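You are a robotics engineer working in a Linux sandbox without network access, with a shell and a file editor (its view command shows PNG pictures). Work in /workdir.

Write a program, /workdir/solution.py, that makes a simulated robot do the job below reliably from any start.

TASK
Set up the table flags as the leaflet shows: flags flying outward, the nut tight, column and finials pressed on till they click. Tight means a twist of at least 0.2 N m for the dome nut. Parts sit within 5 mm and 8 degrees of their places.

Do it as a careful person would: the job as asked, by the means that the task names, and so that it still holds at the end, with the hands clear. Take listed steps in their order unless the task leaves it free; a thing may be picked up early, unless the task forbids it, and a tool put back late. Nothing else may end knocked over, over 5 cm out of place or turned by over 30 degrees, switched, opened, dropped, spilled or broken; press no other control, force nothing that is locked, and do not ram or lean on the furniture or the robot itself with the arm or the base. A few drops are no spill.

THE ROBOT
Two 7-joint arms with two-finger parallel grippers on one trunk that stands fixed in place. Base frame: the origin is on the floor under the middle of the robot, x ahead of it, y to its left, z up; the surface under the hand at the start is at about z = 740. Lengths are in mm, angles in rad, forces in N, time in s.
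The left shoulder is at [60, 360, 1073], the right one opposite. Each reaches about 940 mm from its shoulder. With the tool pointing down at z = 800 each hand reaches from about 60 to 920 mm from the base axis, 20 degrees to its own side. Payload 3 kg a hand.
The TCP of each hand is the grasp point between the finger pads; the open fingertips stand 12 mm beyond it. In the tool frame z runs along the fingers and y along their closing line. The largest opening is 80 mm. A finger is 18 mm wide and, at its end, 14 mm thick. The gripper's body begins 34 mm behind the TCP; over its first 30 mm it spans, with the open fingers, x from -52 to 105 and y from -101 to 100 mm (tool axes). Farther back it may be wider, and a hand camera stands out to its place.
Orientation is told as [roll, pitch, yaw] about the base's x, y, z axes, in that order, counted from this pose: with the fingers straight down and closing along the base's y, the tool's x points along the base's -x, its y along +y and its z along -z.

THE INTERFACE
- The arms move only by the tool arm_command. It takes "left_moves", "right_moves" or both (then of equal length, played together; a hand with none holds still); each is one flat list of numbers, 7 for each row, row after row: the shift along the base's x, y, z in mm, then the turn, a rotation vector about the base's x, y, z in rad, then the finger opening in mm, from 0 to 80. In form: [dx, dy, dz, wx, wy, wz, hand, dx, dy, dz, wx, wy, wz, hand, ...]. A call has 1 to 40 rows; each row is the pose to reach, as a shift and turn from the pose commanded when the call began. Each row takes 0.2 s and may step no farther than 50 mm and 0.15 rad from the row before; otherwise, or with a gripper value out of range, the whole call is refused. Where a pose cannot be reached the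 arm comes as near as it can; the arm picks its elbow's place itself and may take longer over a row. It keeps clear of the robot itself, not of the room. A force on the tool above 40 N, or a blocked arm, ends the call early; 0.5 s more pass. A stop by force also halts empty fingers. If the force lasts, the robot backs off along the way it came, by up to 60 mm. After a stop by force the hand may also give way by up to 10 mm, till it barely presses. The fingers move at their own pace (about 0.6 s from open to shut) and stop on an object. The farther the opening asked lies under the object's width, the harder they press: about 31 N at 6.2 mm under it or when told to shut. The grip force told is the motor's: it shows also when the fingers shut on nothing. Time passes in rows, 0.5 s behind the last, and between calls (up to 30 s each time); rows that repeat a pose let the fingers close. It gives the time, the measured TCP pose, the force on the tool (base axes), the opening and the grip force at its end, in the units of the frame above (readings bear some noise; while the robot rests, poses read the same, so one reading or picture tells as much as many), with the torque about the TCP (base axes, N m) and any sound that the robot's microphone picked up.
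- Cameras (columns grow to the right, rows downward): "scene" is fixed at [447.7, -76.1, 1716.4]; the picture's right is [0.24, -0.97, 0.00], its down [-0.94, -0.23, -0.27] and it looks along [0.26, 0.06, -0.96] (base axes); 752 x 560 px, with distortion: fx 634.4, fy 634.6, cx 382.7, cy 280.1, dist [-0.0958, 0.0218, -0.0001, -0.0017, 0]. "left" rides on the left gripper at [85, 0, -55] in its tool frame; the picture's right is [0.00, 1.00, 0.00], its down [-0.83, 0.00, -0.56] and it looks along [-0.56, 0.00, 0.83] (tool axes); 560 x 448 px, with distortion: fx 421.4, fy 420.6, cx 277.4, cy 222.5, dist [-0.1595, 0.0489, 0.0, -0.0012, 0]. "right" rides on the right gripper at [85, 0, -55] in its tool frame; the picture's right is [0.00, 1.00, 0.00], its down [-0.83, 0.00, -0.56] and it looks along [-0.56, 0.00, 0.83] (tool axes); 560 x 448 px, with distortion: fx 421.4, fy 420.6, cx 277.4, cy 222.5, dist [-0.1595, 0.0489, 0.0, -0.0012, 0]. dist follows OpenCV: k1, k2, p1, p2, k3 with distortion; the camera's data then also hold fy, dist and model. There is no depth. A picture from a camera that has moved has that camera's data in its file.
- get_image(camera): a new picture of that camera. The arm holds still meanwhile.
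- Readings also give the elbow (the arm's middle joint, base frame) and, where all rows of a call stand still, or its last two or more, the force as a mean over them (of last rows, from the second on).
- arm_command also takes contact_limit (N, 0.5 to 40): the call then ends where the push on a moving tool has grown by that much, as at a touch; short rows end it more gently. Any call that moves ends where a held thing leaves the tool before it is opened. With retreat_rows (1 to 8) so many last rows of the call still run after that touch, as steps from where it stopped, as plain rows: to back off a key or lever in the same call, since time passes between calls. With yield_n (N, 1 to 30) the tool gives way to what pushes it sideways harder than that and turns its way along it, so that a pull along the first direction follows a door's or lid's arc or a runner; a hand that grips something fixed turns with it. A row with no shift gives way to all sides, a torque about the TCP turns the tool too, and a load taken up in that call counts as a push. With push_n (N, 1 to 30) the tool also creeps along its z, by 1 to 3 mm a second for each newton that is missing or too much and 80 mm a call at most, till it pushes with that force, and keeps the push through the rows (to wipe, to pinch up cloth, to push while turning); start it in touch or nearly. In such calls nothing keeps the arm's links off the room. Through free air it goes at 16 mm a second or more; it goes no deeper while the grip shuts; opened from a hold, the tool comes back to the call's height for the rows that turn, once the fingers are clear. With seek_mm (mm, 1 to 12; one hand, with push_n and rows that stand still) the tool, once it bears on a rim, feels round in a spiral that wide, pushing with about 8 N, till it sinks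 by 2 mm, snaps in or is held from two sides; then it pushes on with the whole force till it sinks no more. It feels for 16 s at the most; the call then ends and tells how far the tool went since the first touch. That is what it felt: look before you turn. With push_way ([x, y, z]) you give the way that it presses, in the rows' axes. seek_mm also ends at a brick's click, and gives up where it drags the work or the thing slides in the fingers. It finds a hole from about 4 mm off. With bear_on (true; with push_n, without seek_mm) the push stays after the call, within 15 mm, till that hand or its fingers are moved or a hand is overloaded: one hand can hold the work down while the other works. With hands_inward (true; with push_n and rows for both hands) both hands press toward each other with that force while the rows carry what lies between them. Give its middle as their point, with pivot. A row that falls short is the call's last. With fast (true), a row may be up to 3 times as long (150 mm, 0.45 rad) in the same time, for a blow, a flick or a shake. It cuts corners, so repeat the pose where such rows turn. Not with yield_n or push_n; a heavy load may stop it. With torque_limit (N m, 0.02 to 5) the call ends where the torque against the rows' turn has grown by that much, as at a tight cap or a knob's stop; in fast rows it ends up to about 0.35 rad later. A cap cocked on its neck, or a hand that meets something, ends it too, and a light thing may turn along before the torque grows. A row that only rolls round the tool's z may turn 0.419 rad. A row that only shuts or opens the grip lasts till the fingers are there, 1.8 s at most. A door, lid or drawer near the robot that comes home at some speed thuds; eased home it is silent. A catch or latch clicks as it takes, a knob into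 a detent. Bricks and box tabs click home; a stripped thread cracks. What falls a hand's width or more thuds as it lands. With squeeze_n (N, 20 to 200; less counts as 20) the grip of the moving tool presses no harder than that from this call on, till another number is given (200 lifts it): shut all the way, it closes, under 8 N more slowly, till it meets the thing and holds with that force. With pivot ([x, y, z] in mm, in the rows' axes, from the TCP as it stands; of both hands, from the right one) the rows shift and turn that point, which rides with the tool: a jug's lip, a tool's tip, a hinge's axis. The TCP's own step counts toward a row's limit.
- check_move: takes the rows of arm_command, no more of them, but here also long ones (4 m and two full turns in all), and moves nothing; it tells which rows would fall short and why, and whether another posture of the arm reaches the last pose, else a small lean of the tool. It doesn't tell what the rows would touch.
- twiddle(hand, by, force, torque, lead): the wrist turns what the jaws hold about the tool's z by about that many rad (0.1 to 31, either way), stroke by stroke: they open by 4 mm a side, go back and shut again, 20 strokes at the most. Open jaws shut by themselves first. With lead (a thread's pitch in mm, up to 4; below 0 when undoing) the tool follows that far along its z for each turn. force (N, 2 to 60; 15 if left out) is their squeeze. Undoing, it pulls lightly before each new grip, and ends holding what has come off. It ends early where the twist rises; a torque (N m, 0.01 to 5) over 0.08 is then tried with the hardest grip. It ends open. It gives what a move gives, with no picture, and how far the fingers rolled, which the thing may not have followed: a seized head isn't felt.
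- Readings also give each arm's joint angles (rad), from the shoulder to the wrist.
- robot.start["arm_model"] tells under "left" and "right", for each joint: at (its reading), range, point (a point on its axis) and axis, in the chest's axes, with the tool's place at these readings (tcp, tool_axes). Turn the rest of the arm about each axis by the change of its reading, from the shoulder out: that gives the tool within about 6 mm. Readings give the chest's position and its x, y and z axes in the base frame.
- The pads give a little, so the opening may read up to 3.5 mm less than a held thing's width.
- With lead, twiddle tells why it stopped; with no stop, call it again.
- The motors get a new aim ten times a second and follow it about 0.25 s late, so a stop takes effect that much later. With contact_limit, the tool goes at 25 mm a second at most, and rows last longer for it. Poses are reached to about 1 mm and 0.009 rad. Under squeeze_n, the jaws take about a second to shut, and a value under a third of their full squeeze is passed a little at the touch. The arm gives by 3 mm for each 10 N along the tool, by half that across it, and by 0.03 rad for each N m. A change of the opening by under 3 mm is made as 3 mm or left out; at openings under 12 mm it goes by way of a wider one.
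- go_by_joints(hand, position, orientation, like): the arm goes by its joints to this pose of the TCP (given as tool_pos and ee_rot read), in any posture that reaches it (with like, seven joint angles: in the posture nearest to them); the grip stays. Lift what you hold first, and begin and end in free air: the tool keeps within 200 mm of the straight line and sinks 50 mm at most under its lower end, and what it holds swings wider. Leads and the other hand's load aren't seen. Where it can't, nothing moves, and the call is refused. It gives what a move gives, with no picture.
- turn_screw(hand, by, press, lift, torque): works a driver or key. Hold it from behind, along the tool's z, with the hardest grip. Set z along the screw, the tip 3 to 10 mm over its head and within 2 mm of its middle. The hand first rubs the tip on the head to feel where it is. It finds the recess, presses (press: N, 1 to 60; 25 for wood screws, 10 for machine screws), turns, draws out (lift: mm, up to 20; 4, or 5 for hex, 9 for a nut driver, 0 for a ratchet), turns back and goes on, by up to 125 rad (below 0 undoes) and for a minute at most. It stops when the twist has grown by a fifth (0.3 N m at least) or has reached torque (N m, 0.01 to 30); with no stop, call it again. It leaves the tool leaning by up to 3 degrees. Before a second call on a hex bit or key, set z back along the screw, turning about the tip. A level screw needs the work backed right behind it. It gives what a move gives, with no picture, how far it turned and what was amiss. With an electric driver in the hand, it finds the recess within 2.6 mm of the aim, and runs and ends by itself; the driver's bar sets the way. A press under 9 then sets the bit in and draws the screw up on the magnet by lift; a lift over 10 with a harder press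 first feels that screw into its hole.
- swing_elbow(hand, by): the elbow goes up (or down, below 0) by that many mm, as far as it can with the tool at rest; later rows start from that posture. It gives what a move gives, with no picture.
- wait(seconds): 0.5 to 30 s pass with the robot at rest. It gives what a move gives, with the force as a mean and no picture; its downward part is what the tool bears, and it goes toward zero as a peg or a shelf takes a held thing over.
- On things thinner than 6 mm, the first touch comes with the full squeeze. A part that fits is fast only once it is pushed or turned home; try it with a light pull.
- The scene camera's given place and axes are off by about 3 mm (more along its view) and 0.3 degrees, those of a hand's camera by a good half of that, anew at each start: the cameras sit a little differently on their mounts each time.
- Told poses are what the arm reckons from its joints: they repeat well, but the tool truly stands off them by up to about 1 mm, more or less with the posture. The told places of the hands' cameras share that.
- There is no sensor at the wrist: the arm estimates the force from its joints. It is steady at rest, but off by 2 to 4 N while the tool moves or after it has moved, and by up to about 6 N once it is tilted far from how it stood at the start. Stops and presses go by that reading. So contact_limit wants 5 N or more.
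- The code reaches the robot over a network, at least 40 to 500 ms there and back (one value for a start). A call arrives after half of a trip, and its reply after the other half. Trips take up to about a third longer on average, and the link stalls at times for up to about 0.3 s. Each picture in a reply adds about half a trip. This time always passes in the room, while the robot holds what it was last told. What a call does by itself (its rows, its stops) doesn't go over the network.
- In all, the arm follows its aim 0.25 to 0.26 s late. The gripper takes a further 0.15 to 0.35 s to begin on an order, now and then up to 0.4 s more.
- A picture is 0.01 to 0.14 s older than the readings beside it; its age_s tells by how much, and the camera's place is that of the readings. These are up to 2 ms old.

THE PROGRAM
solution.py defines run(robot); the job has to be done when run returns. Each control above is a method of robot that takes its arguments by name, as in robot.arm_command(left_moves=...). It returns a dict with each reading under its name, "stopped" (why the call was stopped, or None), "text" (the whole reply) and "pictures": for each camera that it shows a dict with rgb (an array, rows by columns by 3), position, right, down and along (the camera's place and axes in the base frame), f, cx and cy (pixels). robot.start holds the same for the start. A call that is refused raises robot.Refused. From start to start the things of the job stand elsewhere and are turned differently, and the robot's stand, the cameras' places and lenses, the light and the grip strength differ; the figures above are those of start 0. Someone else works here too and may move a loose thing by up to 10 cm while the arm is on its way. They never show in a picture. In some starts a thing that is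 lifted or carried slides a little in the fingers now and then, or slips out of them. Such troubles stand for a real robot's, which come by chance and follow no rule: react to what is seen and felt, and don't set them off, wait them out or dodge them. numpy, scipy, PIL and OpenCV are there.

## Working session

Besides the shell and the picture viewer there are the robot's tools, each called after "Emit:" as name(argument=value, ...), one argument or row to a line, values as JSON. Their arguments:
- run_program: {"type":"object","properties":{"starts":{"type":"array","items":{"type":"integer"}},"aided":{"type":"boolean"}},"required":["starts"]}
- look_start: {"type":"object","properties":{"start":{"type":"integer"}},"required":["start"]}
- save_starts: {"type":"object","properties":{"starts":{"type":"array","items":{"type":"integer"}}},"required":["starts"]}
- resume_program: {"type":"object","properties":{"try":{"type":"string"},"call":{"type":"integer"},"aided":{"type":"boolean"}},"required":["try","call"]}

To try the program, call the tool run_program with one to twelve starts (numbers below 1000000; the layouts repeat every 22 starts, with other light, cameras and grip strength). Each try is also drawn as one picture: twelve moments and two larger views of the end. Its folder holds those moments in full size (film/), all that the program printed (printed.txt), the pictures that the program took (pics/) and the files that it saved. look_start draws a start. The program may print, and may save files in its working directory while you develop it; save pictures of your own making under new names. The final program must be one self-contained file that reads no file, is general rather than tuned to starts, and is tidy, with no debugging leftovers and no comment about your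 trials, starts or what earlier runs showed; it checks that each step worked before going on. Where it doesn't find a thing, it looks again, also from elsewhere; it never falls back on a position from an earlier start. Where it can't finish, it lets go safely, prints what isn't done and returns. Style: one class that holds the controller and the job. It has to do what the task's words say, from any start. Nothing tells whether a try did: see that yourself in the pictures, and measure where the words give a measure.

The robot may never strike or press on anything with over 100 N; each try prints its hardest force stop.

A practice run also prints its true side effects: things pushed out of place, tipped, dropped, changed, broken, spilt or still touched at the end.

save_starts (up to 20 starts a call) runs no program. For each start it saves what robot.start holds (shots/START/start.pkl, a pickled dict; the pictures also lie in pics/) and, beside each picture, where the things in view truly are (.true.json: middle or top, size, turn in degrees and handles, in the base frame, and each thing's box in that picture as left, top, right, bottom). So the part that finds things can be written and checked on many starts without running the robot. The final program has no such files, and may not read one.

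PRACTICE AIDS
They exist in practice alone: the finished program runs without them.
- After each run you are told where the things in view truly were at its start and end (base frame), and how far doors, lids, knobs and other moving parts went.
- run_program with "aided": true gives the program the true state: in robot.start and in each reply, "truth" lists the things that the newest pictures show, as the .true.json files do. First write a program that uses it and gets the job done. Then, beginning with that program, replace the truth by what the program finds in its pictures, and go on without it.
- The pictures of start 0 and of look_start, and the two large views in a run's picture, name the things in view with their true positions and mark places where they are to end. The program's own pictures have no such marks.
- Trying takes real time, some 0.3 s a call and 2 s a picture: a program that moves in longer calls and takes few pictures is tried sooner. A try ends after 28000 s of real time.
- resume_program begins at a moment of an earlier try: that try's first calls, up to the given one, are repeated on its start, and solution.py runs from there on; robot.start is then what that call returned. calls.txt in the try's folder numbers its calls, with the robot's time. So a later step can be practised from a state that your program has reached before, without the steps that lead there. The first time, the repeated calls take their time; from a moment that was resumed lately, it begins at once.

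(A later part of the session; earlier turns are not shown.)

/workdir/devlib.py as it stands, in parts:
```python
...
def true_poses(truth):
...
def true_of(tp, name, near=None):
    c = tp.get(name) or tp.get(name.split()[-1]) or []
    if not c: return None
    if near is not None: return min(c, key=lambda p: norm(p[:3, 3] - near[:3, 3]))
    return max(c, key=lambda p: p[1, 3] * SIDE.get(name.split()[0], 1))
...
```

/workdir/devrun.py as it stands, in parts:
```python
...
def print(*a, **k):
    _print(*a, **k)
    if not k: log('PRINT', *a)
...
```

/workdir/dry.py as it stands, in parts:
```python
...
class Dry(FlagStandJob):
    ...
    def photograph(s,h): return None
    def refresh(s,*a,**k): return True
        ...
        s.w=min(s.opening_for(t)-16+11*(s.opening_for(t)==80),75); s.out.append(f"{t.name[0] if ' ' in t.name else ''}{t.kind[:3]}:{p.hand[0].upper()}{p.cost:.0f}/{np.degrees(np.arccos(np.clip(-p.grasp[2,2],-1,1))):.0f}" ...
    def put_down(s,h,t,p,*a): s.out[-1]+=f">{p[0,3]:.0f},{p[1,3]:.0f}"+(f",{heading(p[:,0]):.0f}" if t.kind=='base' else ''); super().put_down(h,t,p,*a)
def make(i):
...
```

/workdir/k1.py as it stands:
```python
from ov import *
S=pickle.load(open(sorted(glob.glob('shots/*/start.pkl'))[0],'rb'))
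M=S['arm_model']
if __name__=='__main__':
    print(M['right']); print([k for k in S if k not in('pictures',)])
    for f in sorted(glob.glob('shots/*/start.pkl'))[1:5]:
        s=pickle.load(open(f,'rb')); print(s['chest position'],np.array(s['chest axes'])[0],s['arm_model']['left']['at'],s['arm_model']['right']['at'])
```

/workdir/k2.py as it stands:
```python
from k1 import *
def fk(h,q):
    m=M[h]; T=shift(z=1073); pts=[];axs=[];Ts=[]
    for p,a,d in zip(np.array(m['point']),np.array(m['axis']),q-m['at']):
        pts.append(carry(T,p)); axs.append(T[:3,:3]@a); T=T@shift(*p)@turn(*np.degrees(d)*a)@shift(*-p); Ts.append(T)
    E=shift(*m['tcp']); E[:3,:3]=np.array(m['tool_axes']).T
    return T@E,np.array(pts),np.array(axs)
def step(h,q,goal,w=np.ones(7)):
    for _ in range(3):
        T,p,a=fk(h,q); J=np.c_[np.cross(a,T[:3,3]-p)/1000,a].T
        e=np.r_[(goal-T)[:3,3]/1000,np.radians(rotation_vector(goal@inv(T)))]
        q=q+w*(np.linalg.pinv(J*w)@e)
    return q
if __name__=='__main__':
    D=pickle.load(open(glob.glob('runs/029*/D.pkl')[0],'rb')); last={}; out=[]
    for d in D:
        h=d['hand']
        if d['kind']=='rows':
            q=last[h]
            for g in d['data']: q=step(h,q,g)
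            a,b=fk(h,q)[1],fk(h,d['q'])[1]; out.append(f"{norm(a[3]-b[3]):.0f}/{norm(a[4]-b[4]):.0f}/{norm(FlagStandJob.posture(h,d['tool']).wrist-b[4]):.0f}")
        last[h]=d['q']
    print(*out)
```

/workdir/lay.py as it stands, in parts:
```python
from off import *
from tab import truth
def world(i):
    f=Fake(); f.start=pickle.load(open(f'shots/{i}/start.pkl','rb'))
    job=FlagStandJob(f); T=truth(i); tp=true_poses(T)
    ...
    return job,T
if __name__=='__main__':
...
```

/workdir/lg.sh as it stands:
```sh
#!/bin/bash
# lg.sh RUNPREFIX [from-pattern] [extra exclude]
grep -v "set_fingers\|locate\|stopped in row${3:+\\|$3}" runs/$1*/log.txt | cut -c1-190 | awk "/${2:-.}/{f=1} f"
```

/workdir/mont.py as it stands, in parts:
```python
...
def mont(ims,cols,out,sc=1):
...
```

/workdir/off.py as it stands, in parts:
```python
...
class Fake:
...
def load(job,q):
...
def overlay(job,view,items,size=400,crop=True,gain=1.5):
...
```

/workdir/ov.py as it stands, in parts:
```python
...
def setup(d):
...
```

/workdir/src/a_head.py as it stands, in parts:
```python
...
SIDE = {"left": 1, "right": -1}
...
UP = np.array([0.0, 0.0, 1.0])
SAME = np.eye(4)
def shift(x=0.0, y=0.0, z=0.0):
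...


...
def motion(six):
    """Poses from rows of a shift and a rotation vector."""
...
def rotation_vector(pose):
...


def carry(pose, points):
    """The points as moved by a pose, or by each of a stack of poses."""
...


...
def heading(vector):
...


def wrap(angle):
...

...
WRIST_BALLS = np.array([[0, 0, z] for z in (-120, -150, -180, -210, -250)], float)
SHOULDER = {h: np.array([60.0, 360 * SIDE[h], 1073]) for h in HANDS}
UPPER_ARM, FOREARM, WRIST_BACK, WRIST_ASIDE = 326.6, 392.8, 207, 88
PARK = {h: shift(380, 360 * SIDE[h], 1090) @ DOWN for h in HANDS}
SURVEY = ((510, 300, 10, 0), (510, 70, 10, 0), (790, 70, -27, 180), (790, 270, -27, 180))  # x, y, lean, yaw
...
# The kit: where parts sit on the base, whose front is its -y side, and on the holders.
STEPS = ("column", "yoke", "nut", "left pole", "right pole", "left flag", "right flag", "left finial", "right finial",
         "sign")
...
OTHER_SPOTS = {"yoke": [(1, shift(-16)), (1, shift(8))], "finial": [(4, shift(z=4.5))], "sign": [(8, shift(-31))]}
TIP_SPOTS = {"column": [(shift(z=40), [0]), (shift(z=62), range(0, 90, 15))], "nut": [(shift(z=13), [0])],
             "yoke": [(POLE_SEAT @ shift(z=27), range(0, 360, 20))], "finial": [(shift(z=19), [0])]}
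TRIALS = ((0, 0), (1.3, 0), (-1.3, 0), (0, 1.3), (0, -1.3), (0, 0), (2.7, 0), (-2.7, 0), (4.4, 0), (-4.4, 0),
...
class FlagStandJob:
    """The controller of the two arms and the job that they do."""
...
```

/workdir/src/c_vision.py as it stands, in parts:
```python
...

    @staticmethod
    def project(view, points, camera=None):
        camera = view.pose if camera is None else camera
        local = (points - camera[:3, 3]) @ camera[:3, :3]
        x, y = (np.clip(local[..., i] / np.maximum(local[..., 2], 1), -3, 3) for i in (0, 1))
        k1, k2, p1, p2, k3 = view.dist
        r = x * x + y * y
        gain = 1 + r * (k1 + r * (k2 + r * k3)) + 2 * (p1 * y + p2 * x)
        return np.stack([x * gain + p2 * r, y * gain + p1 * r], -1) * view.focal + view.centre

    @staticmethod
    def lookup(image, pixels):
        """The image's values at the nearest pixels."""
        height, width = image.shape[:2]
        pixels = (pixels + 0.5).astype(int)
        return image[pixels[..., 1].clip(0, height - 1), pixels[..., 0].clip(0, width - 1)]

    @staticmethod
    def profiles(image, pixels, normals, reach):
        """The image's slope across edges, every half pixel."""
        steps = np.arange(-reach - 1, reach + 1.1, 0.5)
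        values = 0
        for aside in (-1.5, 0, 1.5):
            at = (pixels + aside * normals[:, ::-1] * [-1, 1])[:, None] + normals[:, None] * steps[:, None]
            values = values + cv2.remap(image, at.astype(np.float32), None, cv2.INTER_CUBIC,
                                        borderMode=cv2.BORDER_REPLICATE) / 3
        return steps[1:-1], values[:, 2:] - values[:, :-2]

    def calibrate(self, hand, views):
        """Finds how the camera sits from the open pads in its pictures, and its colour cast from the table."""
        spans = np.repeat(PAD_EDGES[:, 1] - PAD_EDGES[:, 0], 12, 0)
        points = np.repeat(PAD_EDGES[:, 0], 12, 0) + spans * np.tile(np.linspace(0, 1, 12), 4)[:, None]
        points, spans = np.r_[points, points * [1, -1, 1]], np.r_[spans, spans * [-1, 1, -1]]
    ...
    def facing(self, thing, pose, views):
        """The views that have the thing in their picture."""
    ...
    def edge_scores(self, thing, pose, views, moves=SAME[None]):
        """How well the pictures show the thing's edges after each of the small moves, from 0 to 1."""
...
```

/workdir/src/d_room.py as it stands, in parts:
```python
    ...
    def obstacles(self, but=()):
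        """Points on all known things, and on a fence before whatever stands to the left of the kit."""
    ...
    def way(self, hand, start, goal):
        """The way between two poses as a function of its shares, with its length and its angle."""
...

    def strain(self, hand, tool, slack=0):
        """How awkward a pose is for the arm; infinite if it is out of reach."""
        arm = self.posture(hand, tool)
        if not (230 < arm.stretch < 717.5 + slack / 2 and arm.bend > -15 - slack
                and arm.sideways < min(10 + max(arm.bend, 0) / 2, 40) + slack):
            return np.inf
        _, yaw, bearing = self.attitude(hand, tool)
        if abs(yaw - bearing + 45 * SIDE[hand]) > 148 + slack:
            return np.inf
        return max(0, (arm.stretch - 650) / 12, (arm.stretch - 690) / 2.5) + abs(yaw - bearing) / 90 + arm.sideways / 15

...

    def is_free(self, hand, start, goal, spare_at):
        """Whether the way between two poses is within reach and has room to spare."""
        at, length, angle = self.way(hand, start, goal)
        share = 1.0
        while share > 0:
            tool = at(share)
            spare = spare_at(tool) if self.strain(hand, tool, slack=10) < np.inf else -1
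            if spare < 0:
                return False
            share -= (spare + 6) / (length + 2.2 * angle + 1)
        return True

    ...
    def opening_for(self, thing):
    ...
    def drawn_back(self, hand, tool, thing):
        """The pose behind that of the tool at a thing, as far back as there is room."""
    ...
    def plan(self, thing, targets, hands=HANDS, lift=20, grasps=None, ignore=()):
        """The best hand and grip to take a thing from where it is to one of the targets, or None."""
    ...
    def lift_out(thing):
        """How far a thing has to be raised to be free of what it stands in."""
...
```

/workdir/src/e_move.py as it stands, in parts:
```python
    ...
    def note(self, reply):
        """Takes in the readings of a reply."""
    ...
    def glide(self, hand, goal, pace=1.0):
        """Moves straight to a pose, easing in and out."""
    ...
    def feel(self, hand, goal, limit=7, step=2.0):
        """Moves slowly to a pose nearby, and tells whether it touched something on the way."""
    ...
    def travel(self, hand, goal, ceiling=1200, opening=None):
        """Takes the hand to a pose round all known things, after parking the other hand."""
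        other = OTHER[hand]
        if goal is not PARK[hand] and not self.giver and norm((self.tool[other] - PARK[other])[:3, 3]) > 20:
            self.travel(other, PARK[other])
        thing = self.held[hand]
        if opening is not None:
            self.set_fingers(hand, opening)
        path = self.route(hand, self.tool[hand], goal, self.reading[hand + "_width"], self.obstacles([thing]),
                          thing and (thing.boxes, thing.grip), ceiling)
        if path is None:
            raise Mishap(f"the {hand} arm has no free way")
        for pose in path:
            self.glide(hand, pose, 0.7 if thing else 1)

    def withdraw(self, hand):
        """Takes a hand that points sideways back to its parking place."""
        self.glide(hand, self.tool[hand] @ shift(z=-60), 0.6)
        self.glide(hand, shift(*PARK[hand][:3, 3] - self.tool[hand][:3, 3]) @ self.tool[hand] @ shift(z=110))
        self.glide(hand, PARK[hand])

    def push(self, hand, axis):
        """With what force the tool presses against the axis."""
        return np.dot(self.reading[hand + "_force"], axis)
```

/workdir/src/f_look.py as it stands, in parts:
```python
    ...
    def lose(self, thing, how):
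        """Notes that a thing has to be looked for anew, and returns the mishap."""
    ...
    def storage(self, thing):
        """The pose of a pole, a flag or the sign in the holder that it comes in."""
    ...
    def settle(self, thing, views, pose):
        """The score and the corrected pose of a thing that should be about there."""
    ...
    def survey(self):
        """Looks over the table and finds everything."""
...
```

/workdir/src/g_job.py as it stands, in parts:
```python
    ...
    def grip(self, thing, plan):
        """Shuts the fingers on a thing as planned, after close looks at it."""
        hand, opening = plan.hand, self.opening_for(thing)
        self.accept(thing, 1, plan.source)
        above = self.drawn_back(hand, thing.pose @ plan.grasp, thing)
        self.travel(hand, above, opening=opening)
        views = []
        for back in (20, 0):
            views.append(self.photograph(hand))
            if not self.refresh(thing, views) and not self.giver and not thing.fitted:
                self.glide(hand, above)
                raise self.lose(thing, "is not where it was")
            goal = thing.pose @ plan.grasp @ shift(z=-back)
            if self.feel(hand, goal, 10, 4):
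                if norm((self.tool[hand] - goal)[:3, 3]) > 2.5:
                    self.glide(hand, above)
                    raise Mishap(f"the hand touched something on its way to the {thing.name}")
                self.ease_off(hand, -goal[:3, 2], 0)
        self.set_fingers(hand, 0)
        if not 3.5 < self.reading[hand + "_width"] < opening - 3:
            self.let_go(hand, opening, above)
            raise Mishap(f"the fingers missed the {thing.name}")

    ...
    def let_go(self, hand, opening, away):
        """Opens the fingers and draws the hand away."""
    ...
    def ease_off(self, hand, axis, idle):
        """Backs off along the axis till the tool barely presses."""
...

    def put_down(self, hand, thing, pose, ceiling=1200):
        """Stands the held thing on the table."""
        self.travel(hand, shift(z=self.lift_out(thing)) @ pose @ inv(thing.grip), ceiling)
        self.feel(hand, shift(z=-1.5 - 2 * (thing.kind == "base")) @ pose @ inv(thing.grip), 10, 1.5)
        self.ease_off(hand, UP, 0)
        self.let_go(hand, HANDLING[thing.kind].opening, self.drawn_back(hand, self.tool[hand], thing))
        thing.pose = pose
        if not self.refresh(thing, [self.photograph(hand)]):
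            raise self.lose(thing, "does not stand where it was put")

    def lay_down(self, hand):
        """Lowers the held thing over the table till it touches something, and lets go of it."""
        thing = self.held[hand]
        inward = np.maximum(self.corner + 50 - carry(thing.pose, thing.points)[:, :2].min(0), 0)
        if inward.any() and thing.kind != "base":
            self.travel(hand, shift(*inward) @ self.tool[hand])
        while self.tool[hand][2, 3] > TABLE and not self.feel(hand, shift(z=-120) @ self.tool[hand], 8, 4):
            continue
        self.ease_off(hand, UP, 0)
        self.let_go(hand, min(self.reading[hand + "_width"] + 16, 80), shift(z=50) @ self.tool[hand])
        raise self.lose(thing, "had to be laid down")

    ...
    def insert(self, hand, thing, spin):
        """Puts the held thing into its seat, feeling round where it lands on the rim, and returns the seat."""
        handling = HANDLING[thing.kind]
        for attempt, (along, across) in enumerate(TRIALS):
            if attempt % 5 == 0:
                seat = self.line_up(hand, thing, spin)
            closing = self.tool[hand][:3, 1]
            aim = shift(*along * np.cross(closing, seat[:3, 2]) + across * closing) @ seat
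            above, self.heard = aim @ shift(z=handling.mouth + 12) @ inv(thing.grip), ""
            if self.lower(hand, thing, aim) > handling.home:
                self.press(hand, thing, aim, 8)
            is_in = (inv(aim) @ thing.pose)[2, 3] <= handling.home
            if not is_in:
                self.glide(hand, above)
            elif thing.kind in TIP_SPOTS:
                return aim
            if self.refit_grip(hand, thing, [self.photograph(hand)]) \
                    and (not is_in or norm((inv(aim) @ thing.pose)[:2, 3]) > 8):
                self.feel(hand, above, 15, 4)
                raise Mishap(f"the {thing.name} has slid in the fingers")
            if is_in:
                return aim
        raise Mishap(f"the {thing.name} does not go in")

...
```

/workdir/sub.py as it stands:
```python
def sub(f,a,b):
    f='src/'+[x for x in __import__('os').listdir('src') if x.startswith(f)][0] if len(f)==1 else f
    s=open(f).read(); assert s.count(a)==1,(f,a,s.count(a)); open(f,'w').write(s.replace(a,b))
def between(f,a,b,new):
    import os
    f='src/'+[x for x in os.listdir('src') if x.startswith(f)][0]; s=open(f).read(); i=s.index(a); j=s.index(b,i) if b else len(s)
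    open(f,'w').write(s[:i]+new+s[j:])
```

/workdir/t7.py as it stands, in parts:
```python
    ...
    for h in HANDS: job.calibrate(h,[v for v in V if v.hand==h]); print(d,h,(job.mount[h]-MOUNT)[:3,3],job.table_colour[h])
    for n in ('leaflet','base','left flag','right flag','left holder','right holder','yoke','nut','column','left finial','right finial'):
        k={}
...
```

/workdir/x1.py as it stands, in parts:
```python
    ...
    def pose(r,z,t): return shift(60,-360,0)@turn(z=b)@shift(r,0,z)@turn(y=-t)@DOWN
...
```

```bash
cd /workdir && cat > p1.py <<'E'
from ov import *
ims=[]
for d in ('runs/028_start125','runs/027_start120'):
    job,P,V=setup(d); job.sweep=lambda:V; tp=true_poses(sum([p['truth'] or [] for p in P[:8]],[]))
    try: job.survey()
    except Mishap as e: print(e)
    for n in ('right flag','right holder'):
        t=job.things[n]; U=true_of(tp,n,t.pose); print(n,t.score,(t.pose-U)[:3,3],heading(t.pose[:,0])-heading(U[:,0]))
    t=job.things['right pole']; s,p=job.settle(t,V,job.storage(t)); U=true_of(tp,t.name,p); print(s,job.edge_scores(t,p,V),(p-U)[:3,3],p[:3,2],[np.round(job.edge_scores(t,p,[v])[0],2) for v in V],[round(job.settle(t,[v],p)[0],2) for v in V])
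    ims+=[overlay(job,v,[(t,p)],300) for v in job.facing(t,p,V)[:5]]
mont(ims,5,'v/a.png')
E
python3 p1.py; ./lg.sh 028_start117 . "refresh.yoke\|refresh.base\|column" | head -50 | cut -c1-170
```

```text
the right pole is not to be seen
right flag 0.4983861183695582 [-0.72 -2.36  0.5 ] -0.13822560227571046
right holder 0.4248731623519646 [-3.49 -1.15  0.3 ] -0.25207671589613767
0.20735087230395943 [0.21] [-5.84  1.11 -0.02] [ 0.03 -0.04  1.  ] [np.float64(0.0), np.float64(0.03), np.float64(0.0), np.float64(0.0), np.float64(0.24), np.float64(0.27), np.float64(0.1), np.float64(0.11)] [np.float64(0.0), np.float64(0.06), np.float64(0.0), np.float64(0.0), np.float64(0.29), np.float64(0.3), np.float64(0.04), np.float64(0.38)]
the right pole is not to be seen
right flag 0.46637971992858857 [-0.62 -1.14  0.5 ] -0.21286109671166287
right holder 0.44174811000362657 [-0.71  0.65  0.3 ] 0.668924897394902
0.19893508317347025 [0.2] [-3.41  0.86 -0.04] [ 0.03 -0.02  1.  ] [np.float64(0.0), np.float64(0.24), np.float64(0.25), np.float64(0.0), np.float64(0.0), np.float64(0.26), np.float64(0.07), np.float64(0.03)] [np.float64(0.0), np.float64(0.23), np.float64(0.33), np.float64(0.0), np.float64(0.0), np.float64(0.31), np.float64(0.3), np.float64(0.51)]
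[0 p0 t0] survey()
[0 p0 t0] sweep()
    [21 p8 t53] choose_site() -> [710.   13.4 740. ]/-90 3.8s
    [26 p9 t89] feel(left, [669.4 379.1 827.5]/-109, 10, 4) -> False  [-0.5, 0.1, 2.4] 0.0 36.4 0.1 [669.4 379.2 827.7]
    [28 p10 t91] feel(left, [669.4 379.2 807.5]/-109, 10, 4) -> False  [1.3, 1.1, 2.9] 0.19 36.4 0.0 [669.6 378.5 807.3]
    [30 p10 t95] feel(left, [669.5 378.5 820.1]/-109, 20, 3) -> False  [0.6, 0.3, -2.0] 0.0 4.6 23.9 [669.2 378.6 819.2]
    [33 p10 t103] feel(left, [569.4 374.8 806.6]/-165, 10, 1.50) -> False  [-0.4, 0.0, 4.3] 0.03 4.6 24.9 [569.7 375.1 808.4]
[35 p10 t107] let_go(left, 36, [569.5 375.2 853.4]/-165)
[38 p11 t110] set_aside(nut)
[38 p11 t110] pick(nut, plan(left,11.7,tilt 18))
    [44 p12 t130] refresh(nut, [rec]) -> True  nut s=0.39 err [ 0.3  1.1 -0. ] 0.1
    [44 p12 t130] feel(left, [817.9  47.9 774.9]/-14, 10, 4) -> False  [-0.8, 0.3, 2.3] 0.09 40.6 0.1 [817.9  47.9 774.5]
    [46 p13 t132] refresh(nut, [rec,rec]) -> True  nut s=0.40 err [0.2 1.1 0. ] 0.0
    [46 p13 t132] feel(left, [823.6  46.6 755.8]/-17, 10, 4) -> False  [-0.2, 0.3, 1.7] 0.09 40.6 0.1 [823.8  47.3 756.3]
    [48 p13 t136] feel(left, [823.7  47.2 768.3]/-17, 20, 3) -> False  [0.3, 1.2, -1.3] -0.01 25.2 23.5 [823.2  46.6 768.1]
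[49 p13 t137] put_down(left, nut, [570. -60. 740.]/-45)
PRINT the nut slipped out of the fingers
[51 p13 t145] survey()
[51 p13 t145] sweep()
[72 p21 t202] views_of([723.6  11.8 769.7], 136.36, [nut])
    [72 p21 t202] find_again(nut, [rec,rec]) -> True 26.2s nut s=0.50 err [ 0.1  4.1 -6. ] -0.1
[76 p23 t248] hold_out(nut)
[76 p23 t248] set_aside(nut)
[76 p23 t248] pick(nut, plan(left,21.2,tilt 100))
    [80 p24 t294] refresh(nut, [rec]) -> False  nut s=0.11 err [ 0.1  4.1 -6. ] -0.1
PRINT the nut is not where it was
[81 p24 t295] survey()
[81 p24 t295] sweep()
[102 p32 t348] views_of([723.8  12.  769.7], 136.36, [nut])
    [102 p32 t348] find_again(nut, [rec,rec]) -> True 15.0s nut s=0.54 err [ 0.5  5.3 -4.4] 0.0
[107 p34 t392] hold_out(nut)
[107 p34 t392] set_aside(nut)
[107 p34 t392] pick(nut, plan(left,17.3,tilt 100))
    [111 p35 t438] refresh(nut, [rec]) -> False  nut s=0.09 err [ 0.5  5.3 -4.4] -0.5
PRINT the nut is not where it was
[112 p35 t439] survey()
[112 p35 t439] sweep()
[133 p43 t492] views_of([724.1  11.9 769.8], 136.36, [nut])
    [133 p43 t492] find_again(nut, [rec,rec]) -> True 24.3s nut s=0.55 err [ 0.5  5.4 -4.4] -0.5
[137 p45 t538] hold_out(nut)
[137 p45 t538] set_aside(nut)
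[137 p45 t538] pick(nut, plan(left,18.1,tilt 90))
    [141 p46 t585] refresh(nut, [rec]) -> True  nut s=0.22 err [ 0.5  4.6 -4.4] -0.4
    [141 p46 t585] feel(left, [717.3   9.3 796.6]/130, 10, 4) -> False  [-0.4, 3.0, 1.8] -0.07 37.8 0.1 [717.5   9.1 796.7]
    [143 p47 t587] refresh(nut, [rec,rec]) -> True  nut s=0.15 err [ 1.   4.3 -4.4] 0.3
    [143 p47 t587] feel(left, [729.    3.7 781. ]/130, 10, 4) -> False  [0.2, 4.2, 3.7] -0.16 38.2 0.3 [729.2   4.6 781.1]
[145 p47 t591] let_go(left, 38, [703.3  17.4 816.1]/129)
PRINT the fingers missed the nut
[147 p47 t595] survey()
[147 p47 t595] sweep()
```

View /workdir/v/a.png

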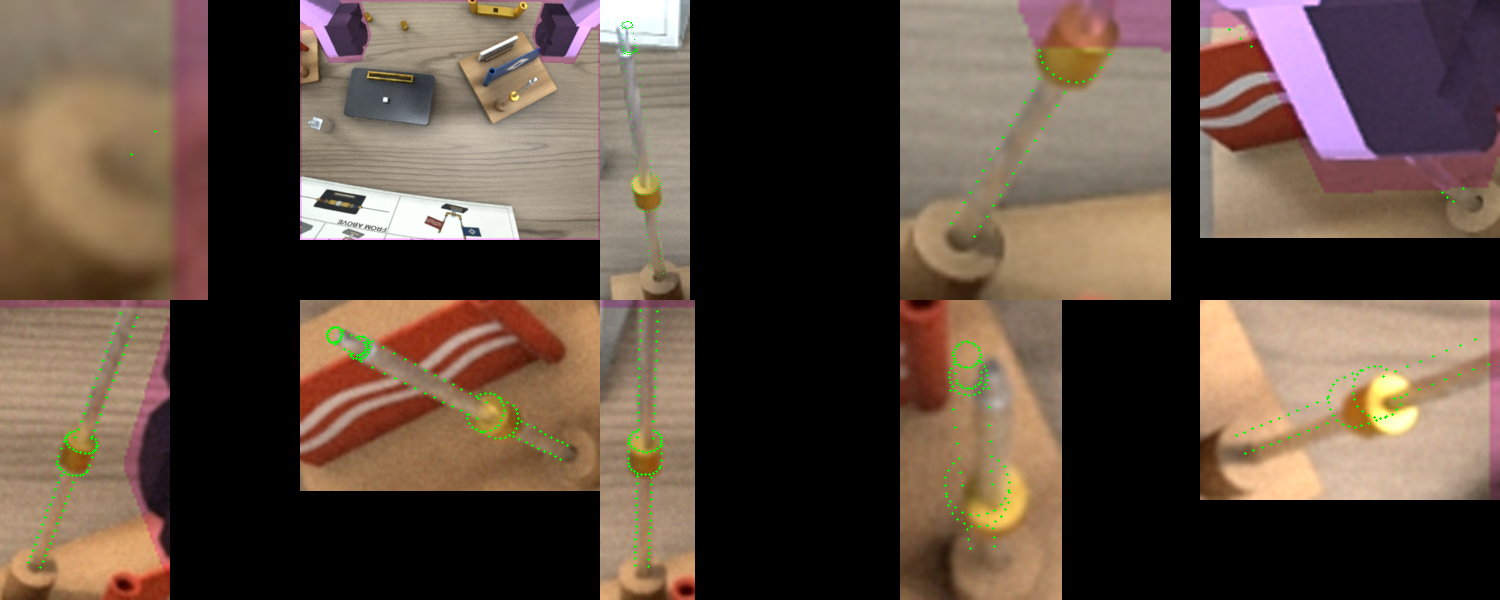

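```bash
cd /workdir && python3 ov.py 028_start117 "[(21,'nut'),(22,'nut'),(23,'nut'),(45,'nut'),46,(55,'nut'),(77,'nut'),(78,'nut'),68,78]" 5 300; ./lg.sh 028_start117 "147 p47" "refresh.yoke\|refresh.base\|feel\|refit" | grep -i "nut\|base" | head -12 | cut -c1-170
```

```text
[168 p55 t649] place_base()
[168 p55 t649] pick(base, plan(left,4.3,tilt 0))
[178 p57 t694] put_down(left, base, [710.   13.4 740. ]/-90, 804.00)
[239 p68 t797] install(nut)
[239 p68 t797] pick(nut, plan(left,4.4,tilt 0))
    [244 p69 t808] refresh(nut, [rec]) -> False 
PRINT the nut is not where it was
[266 p77 t861] views_of([694.6  11.5 773.4], 136.36, [nut])
    [266 p77 t861] find_again(nut, [rec,rec]) -> True 25.0s nut s=0.53 err [ 3.7  0.2 -1.4] -0.2
[274 p79 t918] hold_out(nut)
[274 p79 t918] set_aside(nut)
PRINT no hand can move the nutTraceback (most recent call last):
  File "/workdir/ov.py", line 16, in <module>
    v=at(job,P,i); im=overlay(job,v,[(t,t.pose) for t in job.known() if not names or t.name in names],int(sys.argv[4]),bool(names),1.3)
                      ~~~~~~~^^^^^^^^^^^^^^^^^^^^^^^^^^^^^^^^^^^^^^^^^^^^^^^^^^^^^^^^^^^^^^^^^^^^^^^^^^^^^^^^^^^^^^^^^^^^^^^^^^^^^^^^^^
  File "/workdir/off.py", line 11, in overlay
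    uv=np.concatenate([job.edges_seen(t,p,view,2.5)[1] for t,p in items]); uv=uv[job.lookup(view.open,uv)>0]
ValueError: need at least one array to concatenate
```

View /workdir/v/a.png

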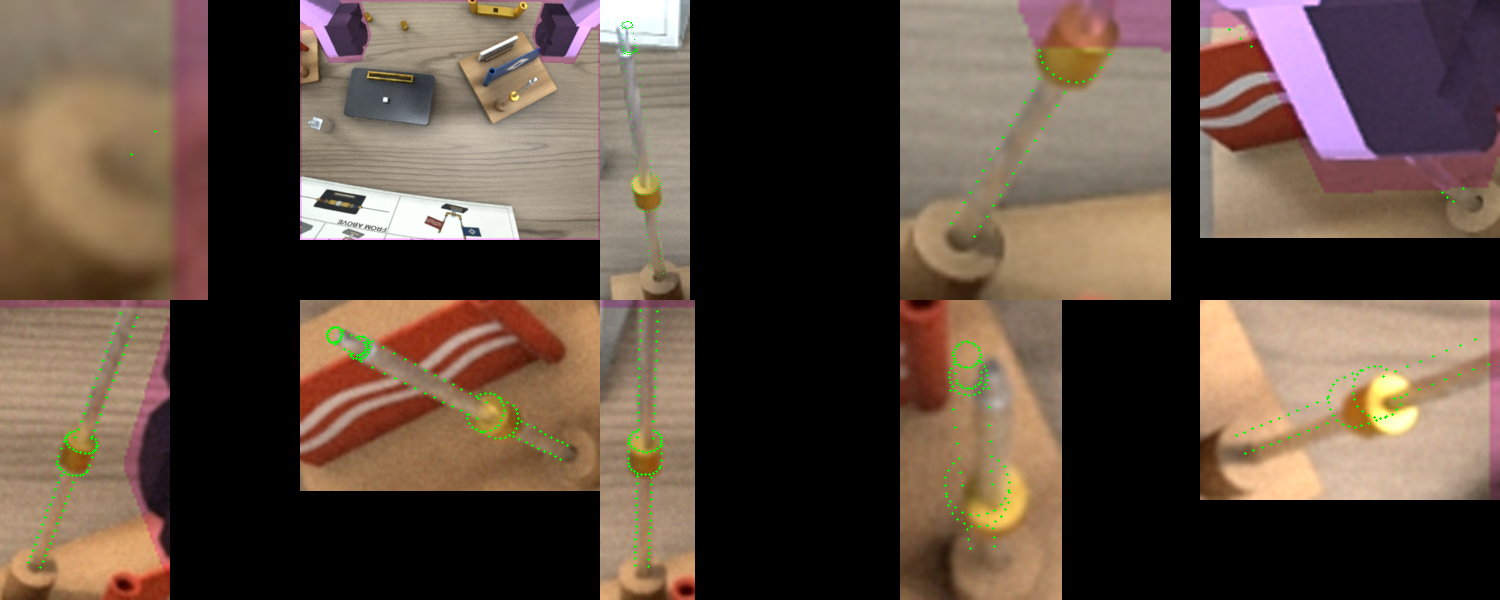

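```bash
cd /workdir && cat > p2.py <<'E'
from ov import *
# p2.py RUN name ids cols size: crops about the true place of a thing
d=glob.glob('runs/'+sys.argv[1]+'*')[-1]; job,P,V=setup(d); ims=[]; S=int(sys.argv[5]); R=float(sys.argv[6]) if len(sys.argv)>6 else 35
for i in eval(sys.argv[3]):
    v=load(job,P[i]); T=[t for t in P[i]['truth'] if sys.argv[2] in t['name']]
    if not T: continue
    c=np.array(T[0]['centre']); u=job.project(v,c[None])[0]; r=R*420/norm(c-v.pose[:3,3])
    if not ims or i==eval(sys.argv[3])[-1]: print({k:x for k,x in T[0].items() if k!='box'})
    im=cv2.warpAffine(np.clip(v.rgb[...,::-1]*130/job.table_colour[v.hand].mean(),0,255).astype(np.uint8),np.array([[S/2/r,0,S/2-u[0]*S/2/r],[0,S/2/r,S/2-u[1]*S/2/r]]),(S,S),flags=cv2.INTER_CUBIC)[::-1,::-1].copy()
    cv2.putText(im,str(i),(4,14),0,.5,(0,255,255)); ims.append(im)
mont(ims,int(sys.argv[4]),'v/a.png')
E
python3 p2.py 028_start117 "dome nut" "[21,22,23,45,46,55,77,78]" 4 260
```

```text
{'name': 'dome nut', 'centre': [723.0, 7.0, 774.0], 'size': [26.0, 26.0, 20.0], 'yaw': 151.0, 'tilt': 41, 'foot_top_z': [754.0, 793.0]}
{'name': 'dome nut', 'centre': [694.0, 8.0, 771.0], 'size': [26.0, 26.0, 20.0], 'yaw': 126.0, 'tilt': 90, 'foot_top_z': [755.0, 787.0]}
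```

View /workdir/v/a.png

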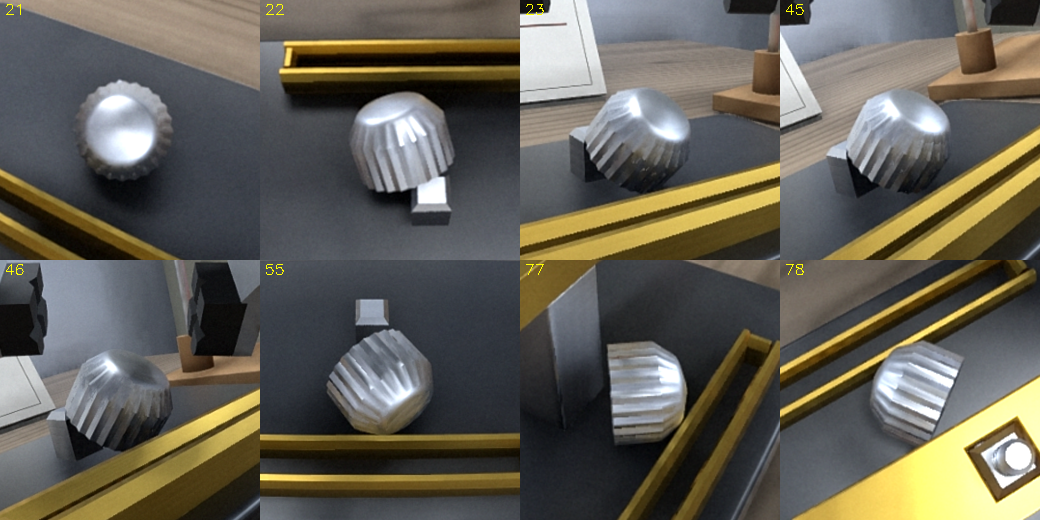

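```bash
cd /workdir && python3 ov.py 028_start118 "[8,9]" 2 560; cp v/a.png v/b.png; python3 ov.py 027_start118 "[8,9]" 2 560; python3 -c "
import cv2,numpy as np
cv2.imwrite('v/a.png',np.hstack([cv2.imread('v/b.png')[:330,560:],cv2.imread('v/a.png')[:330,560:]]))"; grep -A9 "pick(column" runs/027_start118/log.txt | head -10 | cut -c1-150; grep -h -A8 "pick(column" runs/02[478]*/log.txt | grep "set_fingers(.*, 0)" | awk '{print $12}' | sort -n | tr '\n' ' '
```

```text
[43 p16 t120] pick(column, plan(left,19.6,tilt 20))
    [45 p16 t160] set_fingers(left, 36) -> None  [-0.1, -1.3, 0.5] 0.05 36.3 0.2 [ 380.3  359.3 1090.8]
    [48 p17 t166] refresh(column, [rec]) -> True  column s=0.44 err [-0.1 -1.5 -0. ] -0.1
    [48 p17 t166] feel(left, [818.8  95.1 825.1]/-130, 10, 4) -> False  [1.0, -0.3, 0.2] 0.28 36.3 0.1 [818.4  94.4 825.6]
    [50 p18 t169] refresh(column, [rec,rec]) -> True  column s=0.45 err [-0.1 -1.5 -0. ] -0.1
    [50 p18 t169] feel(left, [823.2 100.3 806.3]/-130, 10, 4) -> False  [0.2, -1.9, 0.1] 0.27 36.3 0.0 [823.4 100.7 806.4]
    [51 p18 t171] set_fingers(left, 0) -> None  [0.5, -2.0, 3.1] 0.13 4.6 38.6 [823.6  99.8 808.1]
    [52 p18 t172] feel(left, [823.6  99.8 820.1]/-130, 20, 3) -> False  [1.1, -1.9, -1.6] -0.06 4.6 39.5 [823.2 100.  817.9]
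[53 p18 t174] put_down(left, column, [600. 255. 740.]/-45)
    [56 p18 t186] feel(left, [596.3 257.1 806.6]/150, 10, 1.50) -> False  [-1.2, -1.7, 7.7] 0.22 4.4 39.1 [596.1 257.7 809.3]
0.0 4.3 4.6 4.6 4.6 4.6 4.6 4.7 4.8 8.8 8.9 19.4 19.4 19.5 19.5 19.5 19.5 19.5 19.5 19.6 19.6 19.6 19.6 19.6 19.6 19.6 19.6 19.6 19.6 19.6 19.6 19.6 19.6 19.6 19.6 19.7 19.7 19.7 19.7 19.7 19.7 19.8 19.8 19.8 19.8 19.8 19.8 19.9 
```

View /workdir/v/a.png

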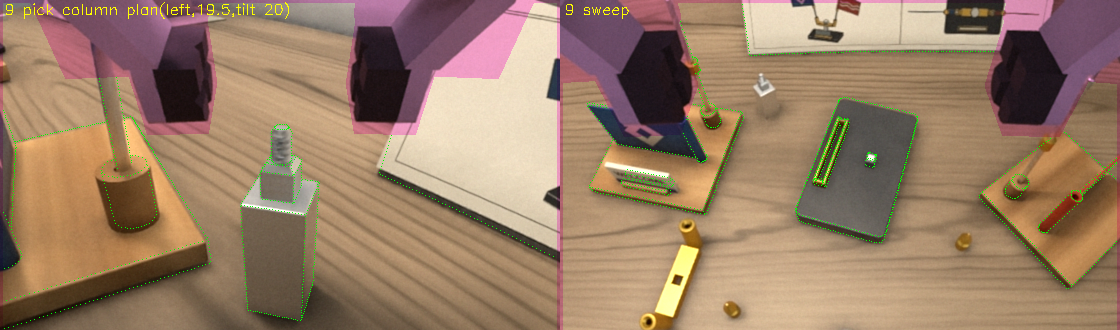

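```bash
cd /workdir && rm -rf src_bak3 && cp -r src src_bak3 && python3 - <<'E'
from sub import *
sub('a', '''UPPER_ARM, FOREARM, WRIST_BACK, WRIST_ASIDE = 326.6, 392.8, 207, 88
''', '''UPPER_ARM, FOREARM, FOREARM_CRANK, WRIST_BACK, WRIST_ASIDE = 326.6, 392.8, 12.1, 207, 88
''')
sub('a', '''[(shift(z=40), [0]), (shift(z=62), range(0, 90, 15))], "nut": [(shift(z=13), [0])],
''', '''[(shift(z=40), [0]), (shift(z=55), [0]), (shift(z=64.5), range(0, 90, 15))],
             "nut": [(shift(z=13), [0])],
''')
between('d', '''    @staticmethod
    def posture(''', '''    def strain(''', '''    @staticmethod
    def posture(hand, tool, roll=None):
        """How the arm stands for a pose of the tool and an angle of the last joint.

        Plans go by the angle that puts the wrist straight between shoulder and tool.
        """
        axis, flange = tool[:3, 2], carry(tool, [0, 0, -WRIST_BACK]) - SHOULDER[hand]
        across = np.array([-flange[1], flange[0], 0]) @ tool[:3, :3] / np.hypot(*flange[:2])
        angle = np.arctan2(-across[0], across[1]) if roll is None else -SIDE[hand] * np.radians(roll)
        ahead, hinge = np.array([[-np.cos(angle), np.sin(angle)], [np.sin(angle), np.cos(angle)]]) @ tool[:3, :2].T
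        wrist = flange - WRIST_ASIDE * ahead
        stretch = norm(wrist)
        cosine = (FOREARM ** 2 + stretch ** 2 - UPPER_ARM ** 2) / (2 * FOREARM * stretch)
        splay = np.arccos(min(cosine, 1)) + np.radians(FOREARM_CRANK)
        skew = np.arcsin(wrist @ hinge / stretch)
        bend = np.arctan2(wrist @ ahead, wrist @ axis) - np.arccos(min(np.cos(splay) / np.cos(skew), 1))
        return Record(wrist=wrist + SHOULDER[hand], forearm=np.cos(bend) * axis + np.sin(bend) * ahead,
                      inward=-SIDE[hand] * hinge, stretch=stretch, bend=np.degrees(bend), swing=abs(skew) / splay,
                      roll=wrap(45 - SIDE[hand] * np.degrees(angle)) - 45, sideways=abs(np.degrees(np.arcsin(across[2]))))

    def linkage(self, hand, joints):
        """The tool's pose at these joint angles in rad, and how each joint shifts and turns it."""
        model = self.robot.start["arm_model"][hand]
        pose, points, axes = shift(*self.reading["chest position"]), [], []
        for point, axis, angle in zip(model["point"], model["axis"], np.degrees(joints - model["at"])):
            points.append(carry(pose, point))
            axes.append(pose[:3, :3] @ axis)
            pose = pose @ motion([*point, *np.multiply(angle, axis)]) @ inv(shift(*point))
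        pose = pose @ np.r_[np.c_[np.transpose(model["tool_axes"]), model["tcp"]], SAME[3:]]
        return pose, np.c_[np.cross(axes, pose[:3, 3] - points), np.degrees(axes)].T

''')
sub('d', '''and arm.bend > -15 - slack
''', '''and arm.bend > -15 - slack and arm.swing < 0.6 + slack / 50
''')
between('d', '''        arm = self.posture(hand, tool)
        forearm =''', '''    def is_free(''', '''        return min(*gaps, self.arm_gap(hand, tool, points))

    def arm_gap(self, hand, tool, points, roll=None):
        """How near wrist and forearm come to the points."""
        arm = self.posture(hand, tool, roll)
        forearm = arm.wrist - np.outer(range(0, 250, 50), arm.forearm)
        balls = np.r_[carry(tool, WRIST_BALLS), forearm, forearm + 75 * arm.inward]
        near = ((points > balls.min(0) - 90) & (points < balls.max(0) + 90)).all(1)
        return (cdist(points[near], balls) - np.repeat([51, 62, 64], 5)).min(initial=30)

    def clear_share(self, hand, goal):
        """The share of the way to a pose that the arm can go before the posture it drifts into costs it room."""
        at, length, angle = self.way(hand, self.tool[hand], goal)
        joints, points = np.array(self.reading[hand + "_joint angles"]), self.obstacles(self.held.values())
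        steps = int(length / 10 + angle / 1.5) + 1
        for step in range(steps):
            tool = at((step + 1) / steps)
            pose, effect = self.linkage(hand, joints)
            joints += np.linalg.pinv(effect) @ np.r_[(tool - pose)[:3, 3], rotation_vector(tool @ inv(pose))]
            gap = self.arm_gap(hand, tool, points, np.degrees(joints[6]))
            if gap < 11 and gap < self.arm_gap(hand, tool, points) - 3:
                return max(step, 1) / steps
        return np.inf

''')
sub('e', '''        for pose in path:
            self.glide(hand, pose, 0.7 if thing else 1)
''', '''        for pose in path:
            while (share := self.mind_forearm(hand, pose)) < 1:
                self.glide(hand, self.way(hand, self.tool[hand], pose)[0](share), 0.7)
            self.glide(hand, pose, 0.7 if thing else 1)
        if goal is PARK[hand]:
            self.align_arm(hand)

    def align_arm(self, hand):
        """Swings the elbow, with the tool at rest, into the posture that the plans go by."""
        for _ in range(15):
            joints = np.array(self.reading[hand + "_joint angles"])
            miss = np.radians(self.posture(hand, self.tool[hand]).roll) - joints[6]
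            if abs(miss) < 0.015:
                return
            idle = np.linalg.svd(self.linkage(hand, joints)[1])[2][6]
            self.note(self.robot.go_by_joints(
                hand=hand, position=self.reading[hand + "_tool_pos"], orientation=self.reading[hand + "_ee_rot"],
                like=(joints + idle * np.clip(miss / idle[6], -0.3, 0.3)).tolist()))

    def mind_forearm(self, hand, goal):
        """Aligns the arm if the way to a pose calls for that, and returns which share of the way is clear then."""
        if self.clear_share(hand, goal) > 1:
            return 1
        self.align_arm(hand)
        return self.clear_share(hand, goal)
''')
sub('g', '''        self.travel(hand, above, opening=opening)
        views = []
''', '''        self.travel(hand, above, opening=opening)
        self.mind_forearm(hand, thing.pose @ plan.grasp)
        views = []
''')
sub('g', '''            above, self.heard = aim @ shift(z=handling.mouth + 12) @ inv(thing.grip), ""
''', '''            above, self.heard = aim @ shift(z=handling.mouth + 12) @ inv(thing.grip), ""
            self.mind_forearm(hand, aim @ inv(thing.grip))
''')
between('g', '''    def put_down(''', '''    def lay_down(''', '''    def put_down(self, hand, thing, pose, ceiling=1200):
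        """Sets the held thing down on the table."""
        self.travel(hand, shift(z=self.lift_out(thing)) @ pose @ inv(thing.grip), ceiling)
        self.mind_forearm(hand, pose @ inv(thing.grip))
        self.feel(hand, shift(z=-8) @ pose @ inv(thing.grip), 10 if thing.kind == "base" else 7, 1.5)
        self.ease_off(hand, UP, 0)
        self.let_go(hand, self.opening_for(thing), self.drawn_back(hand, self.tool[hand], thing))
        thing.pose = pose
        if not self.refresh(thing, [self.photograph(hand)]):
            raise self.lose(thing, "does not rest where it was put")

''')
E
cat dry.py; cat > k3.py <<'E'
from k2 import *
D=pickle.load(open(glob.glob('runs/029*/D.pkl')[0],'rb')); f=Fake(); f.start=S; job=FlagStandJob(f); out=[]
for d in D:
    h=d['hand']; T,p,a=fk(h,d['q']); arm=job.posture(h,d['tool'],np.degrees(d['q'][6]))
    out.append([norm(arm.wrist-p[4]),np.degrees(norm(np.cross(arm.forearm,a[4]))),arm.bend-np.degrees(d['q'][5]),norm(job.linkage(h,d['q'])[0]-T),arm.inward[1]*SIDE[h],job.posture(h,d['tool']).roll-np.degrees(d['q'][6])])
print(np.min(out,0),np.max(out,0),np.array(out)[:4,5])
E
python3 k3.py
```

```text
from lay import *
import traceback
from multiprocessing import Pool
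LEAF={1:(1009,-45,-84),2:(1085,-171,-79),4:(1050,98,-96),5:(1045,-53,-83),6:(998,48,-93)}
for d in glob.glob('runs/*/leaf.txt'): LEAF[int(d.split('start')[1].split('/')[0])%22]=eval(open(d).read())
CORNER=eval(open('corners.txt').read())
class Dry(FlagStandJob):
    def send(s,hand,poses,**o):
        s.set_tool(hand,poses[-1]); s.reading=dict(s.reading); s.heard='snap'; s.reading[hand+'_width']=s.opening[hand] or s.w; s.reading['stopped']=None; return False
    def photograph(s,h): return None
    def refresh(s,*a,**k): return True
    def refit_grip(s,*a): return False
    def survey(s): s.table_colour=dict(left=1,right=1); s.sweep()
    def screw_on(s,*a): s.tight=True
    def locate(s,*a): return True
    def pick(s,t,p):
        s.w=min(s.opening_for(t)-16+11*(s.opening_for(t)==80),75); s.out.append(f"{t.name[0] if ' ' in t.name else ''}{t.kind[:3]}:{p.hand[0].upper()}{p.cost:.0f}/{np.degrees(np.arccos(np.clip(-p.grasp[2,2],-1,1))):.0f}"); s.out[-1]+=(f'g{s.clearance(p.hand,p.source@p.grasp,s.opening_for(t),s.giver.points):.1f}@{p.grasp[:3,3].round()}' if s.giver else ''); super().pick(t,p)
    def put_down(s,h,t,p,*a): s.out[-1]+=f">{p[0,3]:.0f},{p[1,3]:.0f}"+(f",{heading(p[:,0]):.0f}" if t.kind=='base' else ''); super().put_down(h,t,p,*a)
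def make(i):
    job,T=world(i%22); job.__class__=Dry; job.out=[]; job.robot.Refused=KeyError; L=job.things['leaflet']; b=job.things['base'].pose
    for t in job.things.values():
        if t.kind in('flag','pole','sign'): t.pose=job.storage(t)
    if i%22 in LEAF: x,y,a=LEAF[i%22]; L.pose=shift(x,y,740)@turn(z=a)
    else:
        L.pose=shift(b[0,3]+240,b[1,3],740)@turn(z=-90)
        while job.least_gap(L.boxes,L.pose,np.concatenate([carry(t.pose,t.points) for t in job.known([L])]))<20: L.pose=shift(5)@L.pose
    job.corner=np.array(CORNER.get(i%22,(501.,-300)))
    return job
def one(i):
    job=make(i); t0=time.process_time()
    if any(t.pose is None for t in job.things.values()): return f'{i} missing {[t.name for t in job.things.values() if t.pose is None]}'
    import off; off.print=lambda *a:job.out.append('!!'+' '.join(map(str,a)))
    try: job.run()
    except Exception as e: job.out.append('FAIL '+(repr(e) if isinstance(e,Mishap) else " ".join(traceback.format_exc().split())[-170:]))
    return f"{i} {time.process_time()-t0:.0f}s "+(' '.join(job.out)).replace('!!The table flags are set up.','OK')[:330]
if __name__=='__main__':
    for r in Pool(2).imap(one,eval(sys.argv[1])): print(r,flush=True)
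[   0.16    0.03   -0.13    0.32   -1.   -167.32] [  1.28   0.18   0.17   0.32  -0.7  245.7 ] [-39.79  -3.44 -17.67  -0.47]
```

```bash
cd /workdir && export OMP_NUM_THREADS=1 OPENBLAS_NUM_THREADS=1 MALLOC_TRIM_THRESHOLD_=1000000000 MALLOC_MMAP_THRESHOLD_=1000000000 && cat lay.py | head -20 && python3 - <<'E'
from sub import *
sub('d','np.arctan2(-across[0], across[1])','np.arctan2(*across[:2])')
sub('dry.py','''    def send(s,hand,poses,**o):
''','''    def track(s,hand,q,T,n=2):
        for _ in range(n):
            P,J=s.linkage(hand,q); q=q+np.linalg.pinv(J)@np.r_[(T-P)[:3,3],rotation_vector(T@inv(P))]
        R=np.array(s.robot.start['arm_model'][hand]['range']); s.lim|={int(i)+1 for i in np.flatnonzero((q<R[:,0])|(q>R[:,1]))}
        return q
    def by_joints(s,hand,position,orientation,like):
        s.na+=1; q0=np.array(s.reading[hand+'_joint angles']); q=s.track(hand,np.array(like),s.tool[hand],3); s.reading[hand+'_joint angles']=q.tolist()
        s.dev=max(s.dev,norm((s.linkage(hand,(q+q0)/2)[0]-s.tool[hand])[:3,3]))
    def note(s,r): pass
    def send(s,hand,poses,**o):
        q=np.array(s.reading[hand+'_joint angles']); pts=s.obstacles(s.held.values())
        for T in poses:
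            q=s.track(hand,q,T)
            if not(s.giver and s.giver.hand==hand): s.gap=min(s.gap,s.arm_gap(hand,T,pts,np.degrees(q[6])))
        s.reading[hand+'_joint angles']=q.tolist()
''')
sub('dry.py','job.out=[];','job.out=[]; job.lim=set(); job.na=job.dev=0; job.gap=30; job.robot.go_by_joints=job.by_joints;')
sub('dry.py','''s "+(' '.join''','''s gap{job.gap:.0f} al{job.na}/{job.dev:.1f} {job.lim or ''} "+(' '.join''')
sub('dry.py',''' '.join(job.out))''',''' '.join(x for x in job.out if '>' in x or '!' in x or 'FAIL' in x or 'g' in x[5:] or int(x.split(':')[1][1:].split('/')[0])>13))''')
E
python3 k3.py; python3 dry.py "range(22)"
```

```text
from off import *
from tab import truth
def world(i):
    f=Fake(); f.start=pickle.load(open(f'shots/{i}/start.pkl','rb'))
    job=FlagStandJob(f); T=truth(i); tp=true_poses(T)
    for n,t in job.things.items(): t.pose=true_of(tp,n)
    for h in HANDS: job.things[h+' holder'].pose=job.things[h+' flag'].pose@inv(HOLDER_PIN[h])
    L=[t for t in T if t['name']=='leaflet' and t['centre'][1]<400]
    if L: job.things['leaflet'].pose=shift(*L[0]['centre'][:2],740)@turn(z=L[0]['yaw'])
    return job,T
if __name__=='__main__':
    for i in range(22):
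        job,T=world(i); print(i,[(t['name'][:8],t['centre'][:2],t['yaw']) for t in T if 'centre' in t and t['name'] in('leaflet','grooved post','thumb nut')])
[  0.16   0.03  -0.13   0.32  -1.   -21.87] [ 1.28  0.18  0.17  0.32 -0.7  26.58] [ 0.14 -3.78  0.71 -0.68]
0 15s gap7 al15/1.8  bas:R2/0>710,-73,-90 sig:L18/10 OK
1 14s gap24 al13/1.1  bas:R4/0>710,-34,-90 OK
2 16s gap14 al19/1.8  bas:R4/0>690,-85,-120 lfla:L17/20 OK
3 17s gap24 al19/1.1  yok:L18/27>615,-30 bas:L7/10>730,104,-105 yok:L15/0 OK
4 12s gap23 al17/1.1  bas:L8/10>710,89,-105 OK
5 154s gap-3 al24/1.1  col:L44/25>615,225 bas:R6/0>690,-56,-75 lfin:L27/23>600,210 OK
6 12s gap23 al17/1.1  bas:L5/10>730,24,-90 OK
7 16s gap20 al22/1.1  col:L8/0>570,375 nut:L11/18>570,-60 bas:L4/0>710,11,-90 OK
8 31s gap22 al26/1.3  col:L19/18>600,255 rfin:R1/0>570,-75 bas:R3/0>690,-11,-105 OK
9 29s gap15 al17/1.8  yok:R2/0>660,-315 bas:R11/20>710,-39,-105 OK
10 16s gap15 al17/1.1  bas:L4/0>710,70,-105 OK
11 25s gap24 al17/1.1  lfin:L9/10>570,-150 bas:L4/10>730,50,-90 OK
12 22s gap12 al22/2.0  nut:R11/5>570,-225 bas:R5/0>710,-89,-75 OK
13 20s gap13 al20/1.1  nut:L13/15>570,-45 bas:L3/0>690,52,-105 OK
14 49s gap4 al23/1.1  col:L29/35>615,165 bas:R5/0>710,-28,-90 rfin:L13/18>615,240 OK
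15 18s gap23 al13/1.0  yok:R7/12>570,120 bas:R3/0>690,-93,-90 yok:R19/10 OK
16 51s gap2 al25/1.1  bas:L4/0>690,6,-90 rfin:R17/20>585,-60 OK
17 36s gap7 al27/1.9  lfin:L22/18>585,-15 bas:R1/0>690,-68,-105 OK
18 28s gap12 al25/1.1  rfin:L27/37>570,300 bas:L3/0>690,7,-120 OK
19 20s gap15 al17/1.0  bas:R8/0>710,-31,-90 OK
20 117s gap12 al12/1.1  rfin:R31/37>600,-165 bas:R2/0>690,-63,-75 rfla:R14/20 OK
21 23s gap11 al32/1.8 {1, 3} yok:L15/11>600,0 nut:L17/32>555,180 bas:L1/0>690,25,-90 yok:R16/0 OK
```

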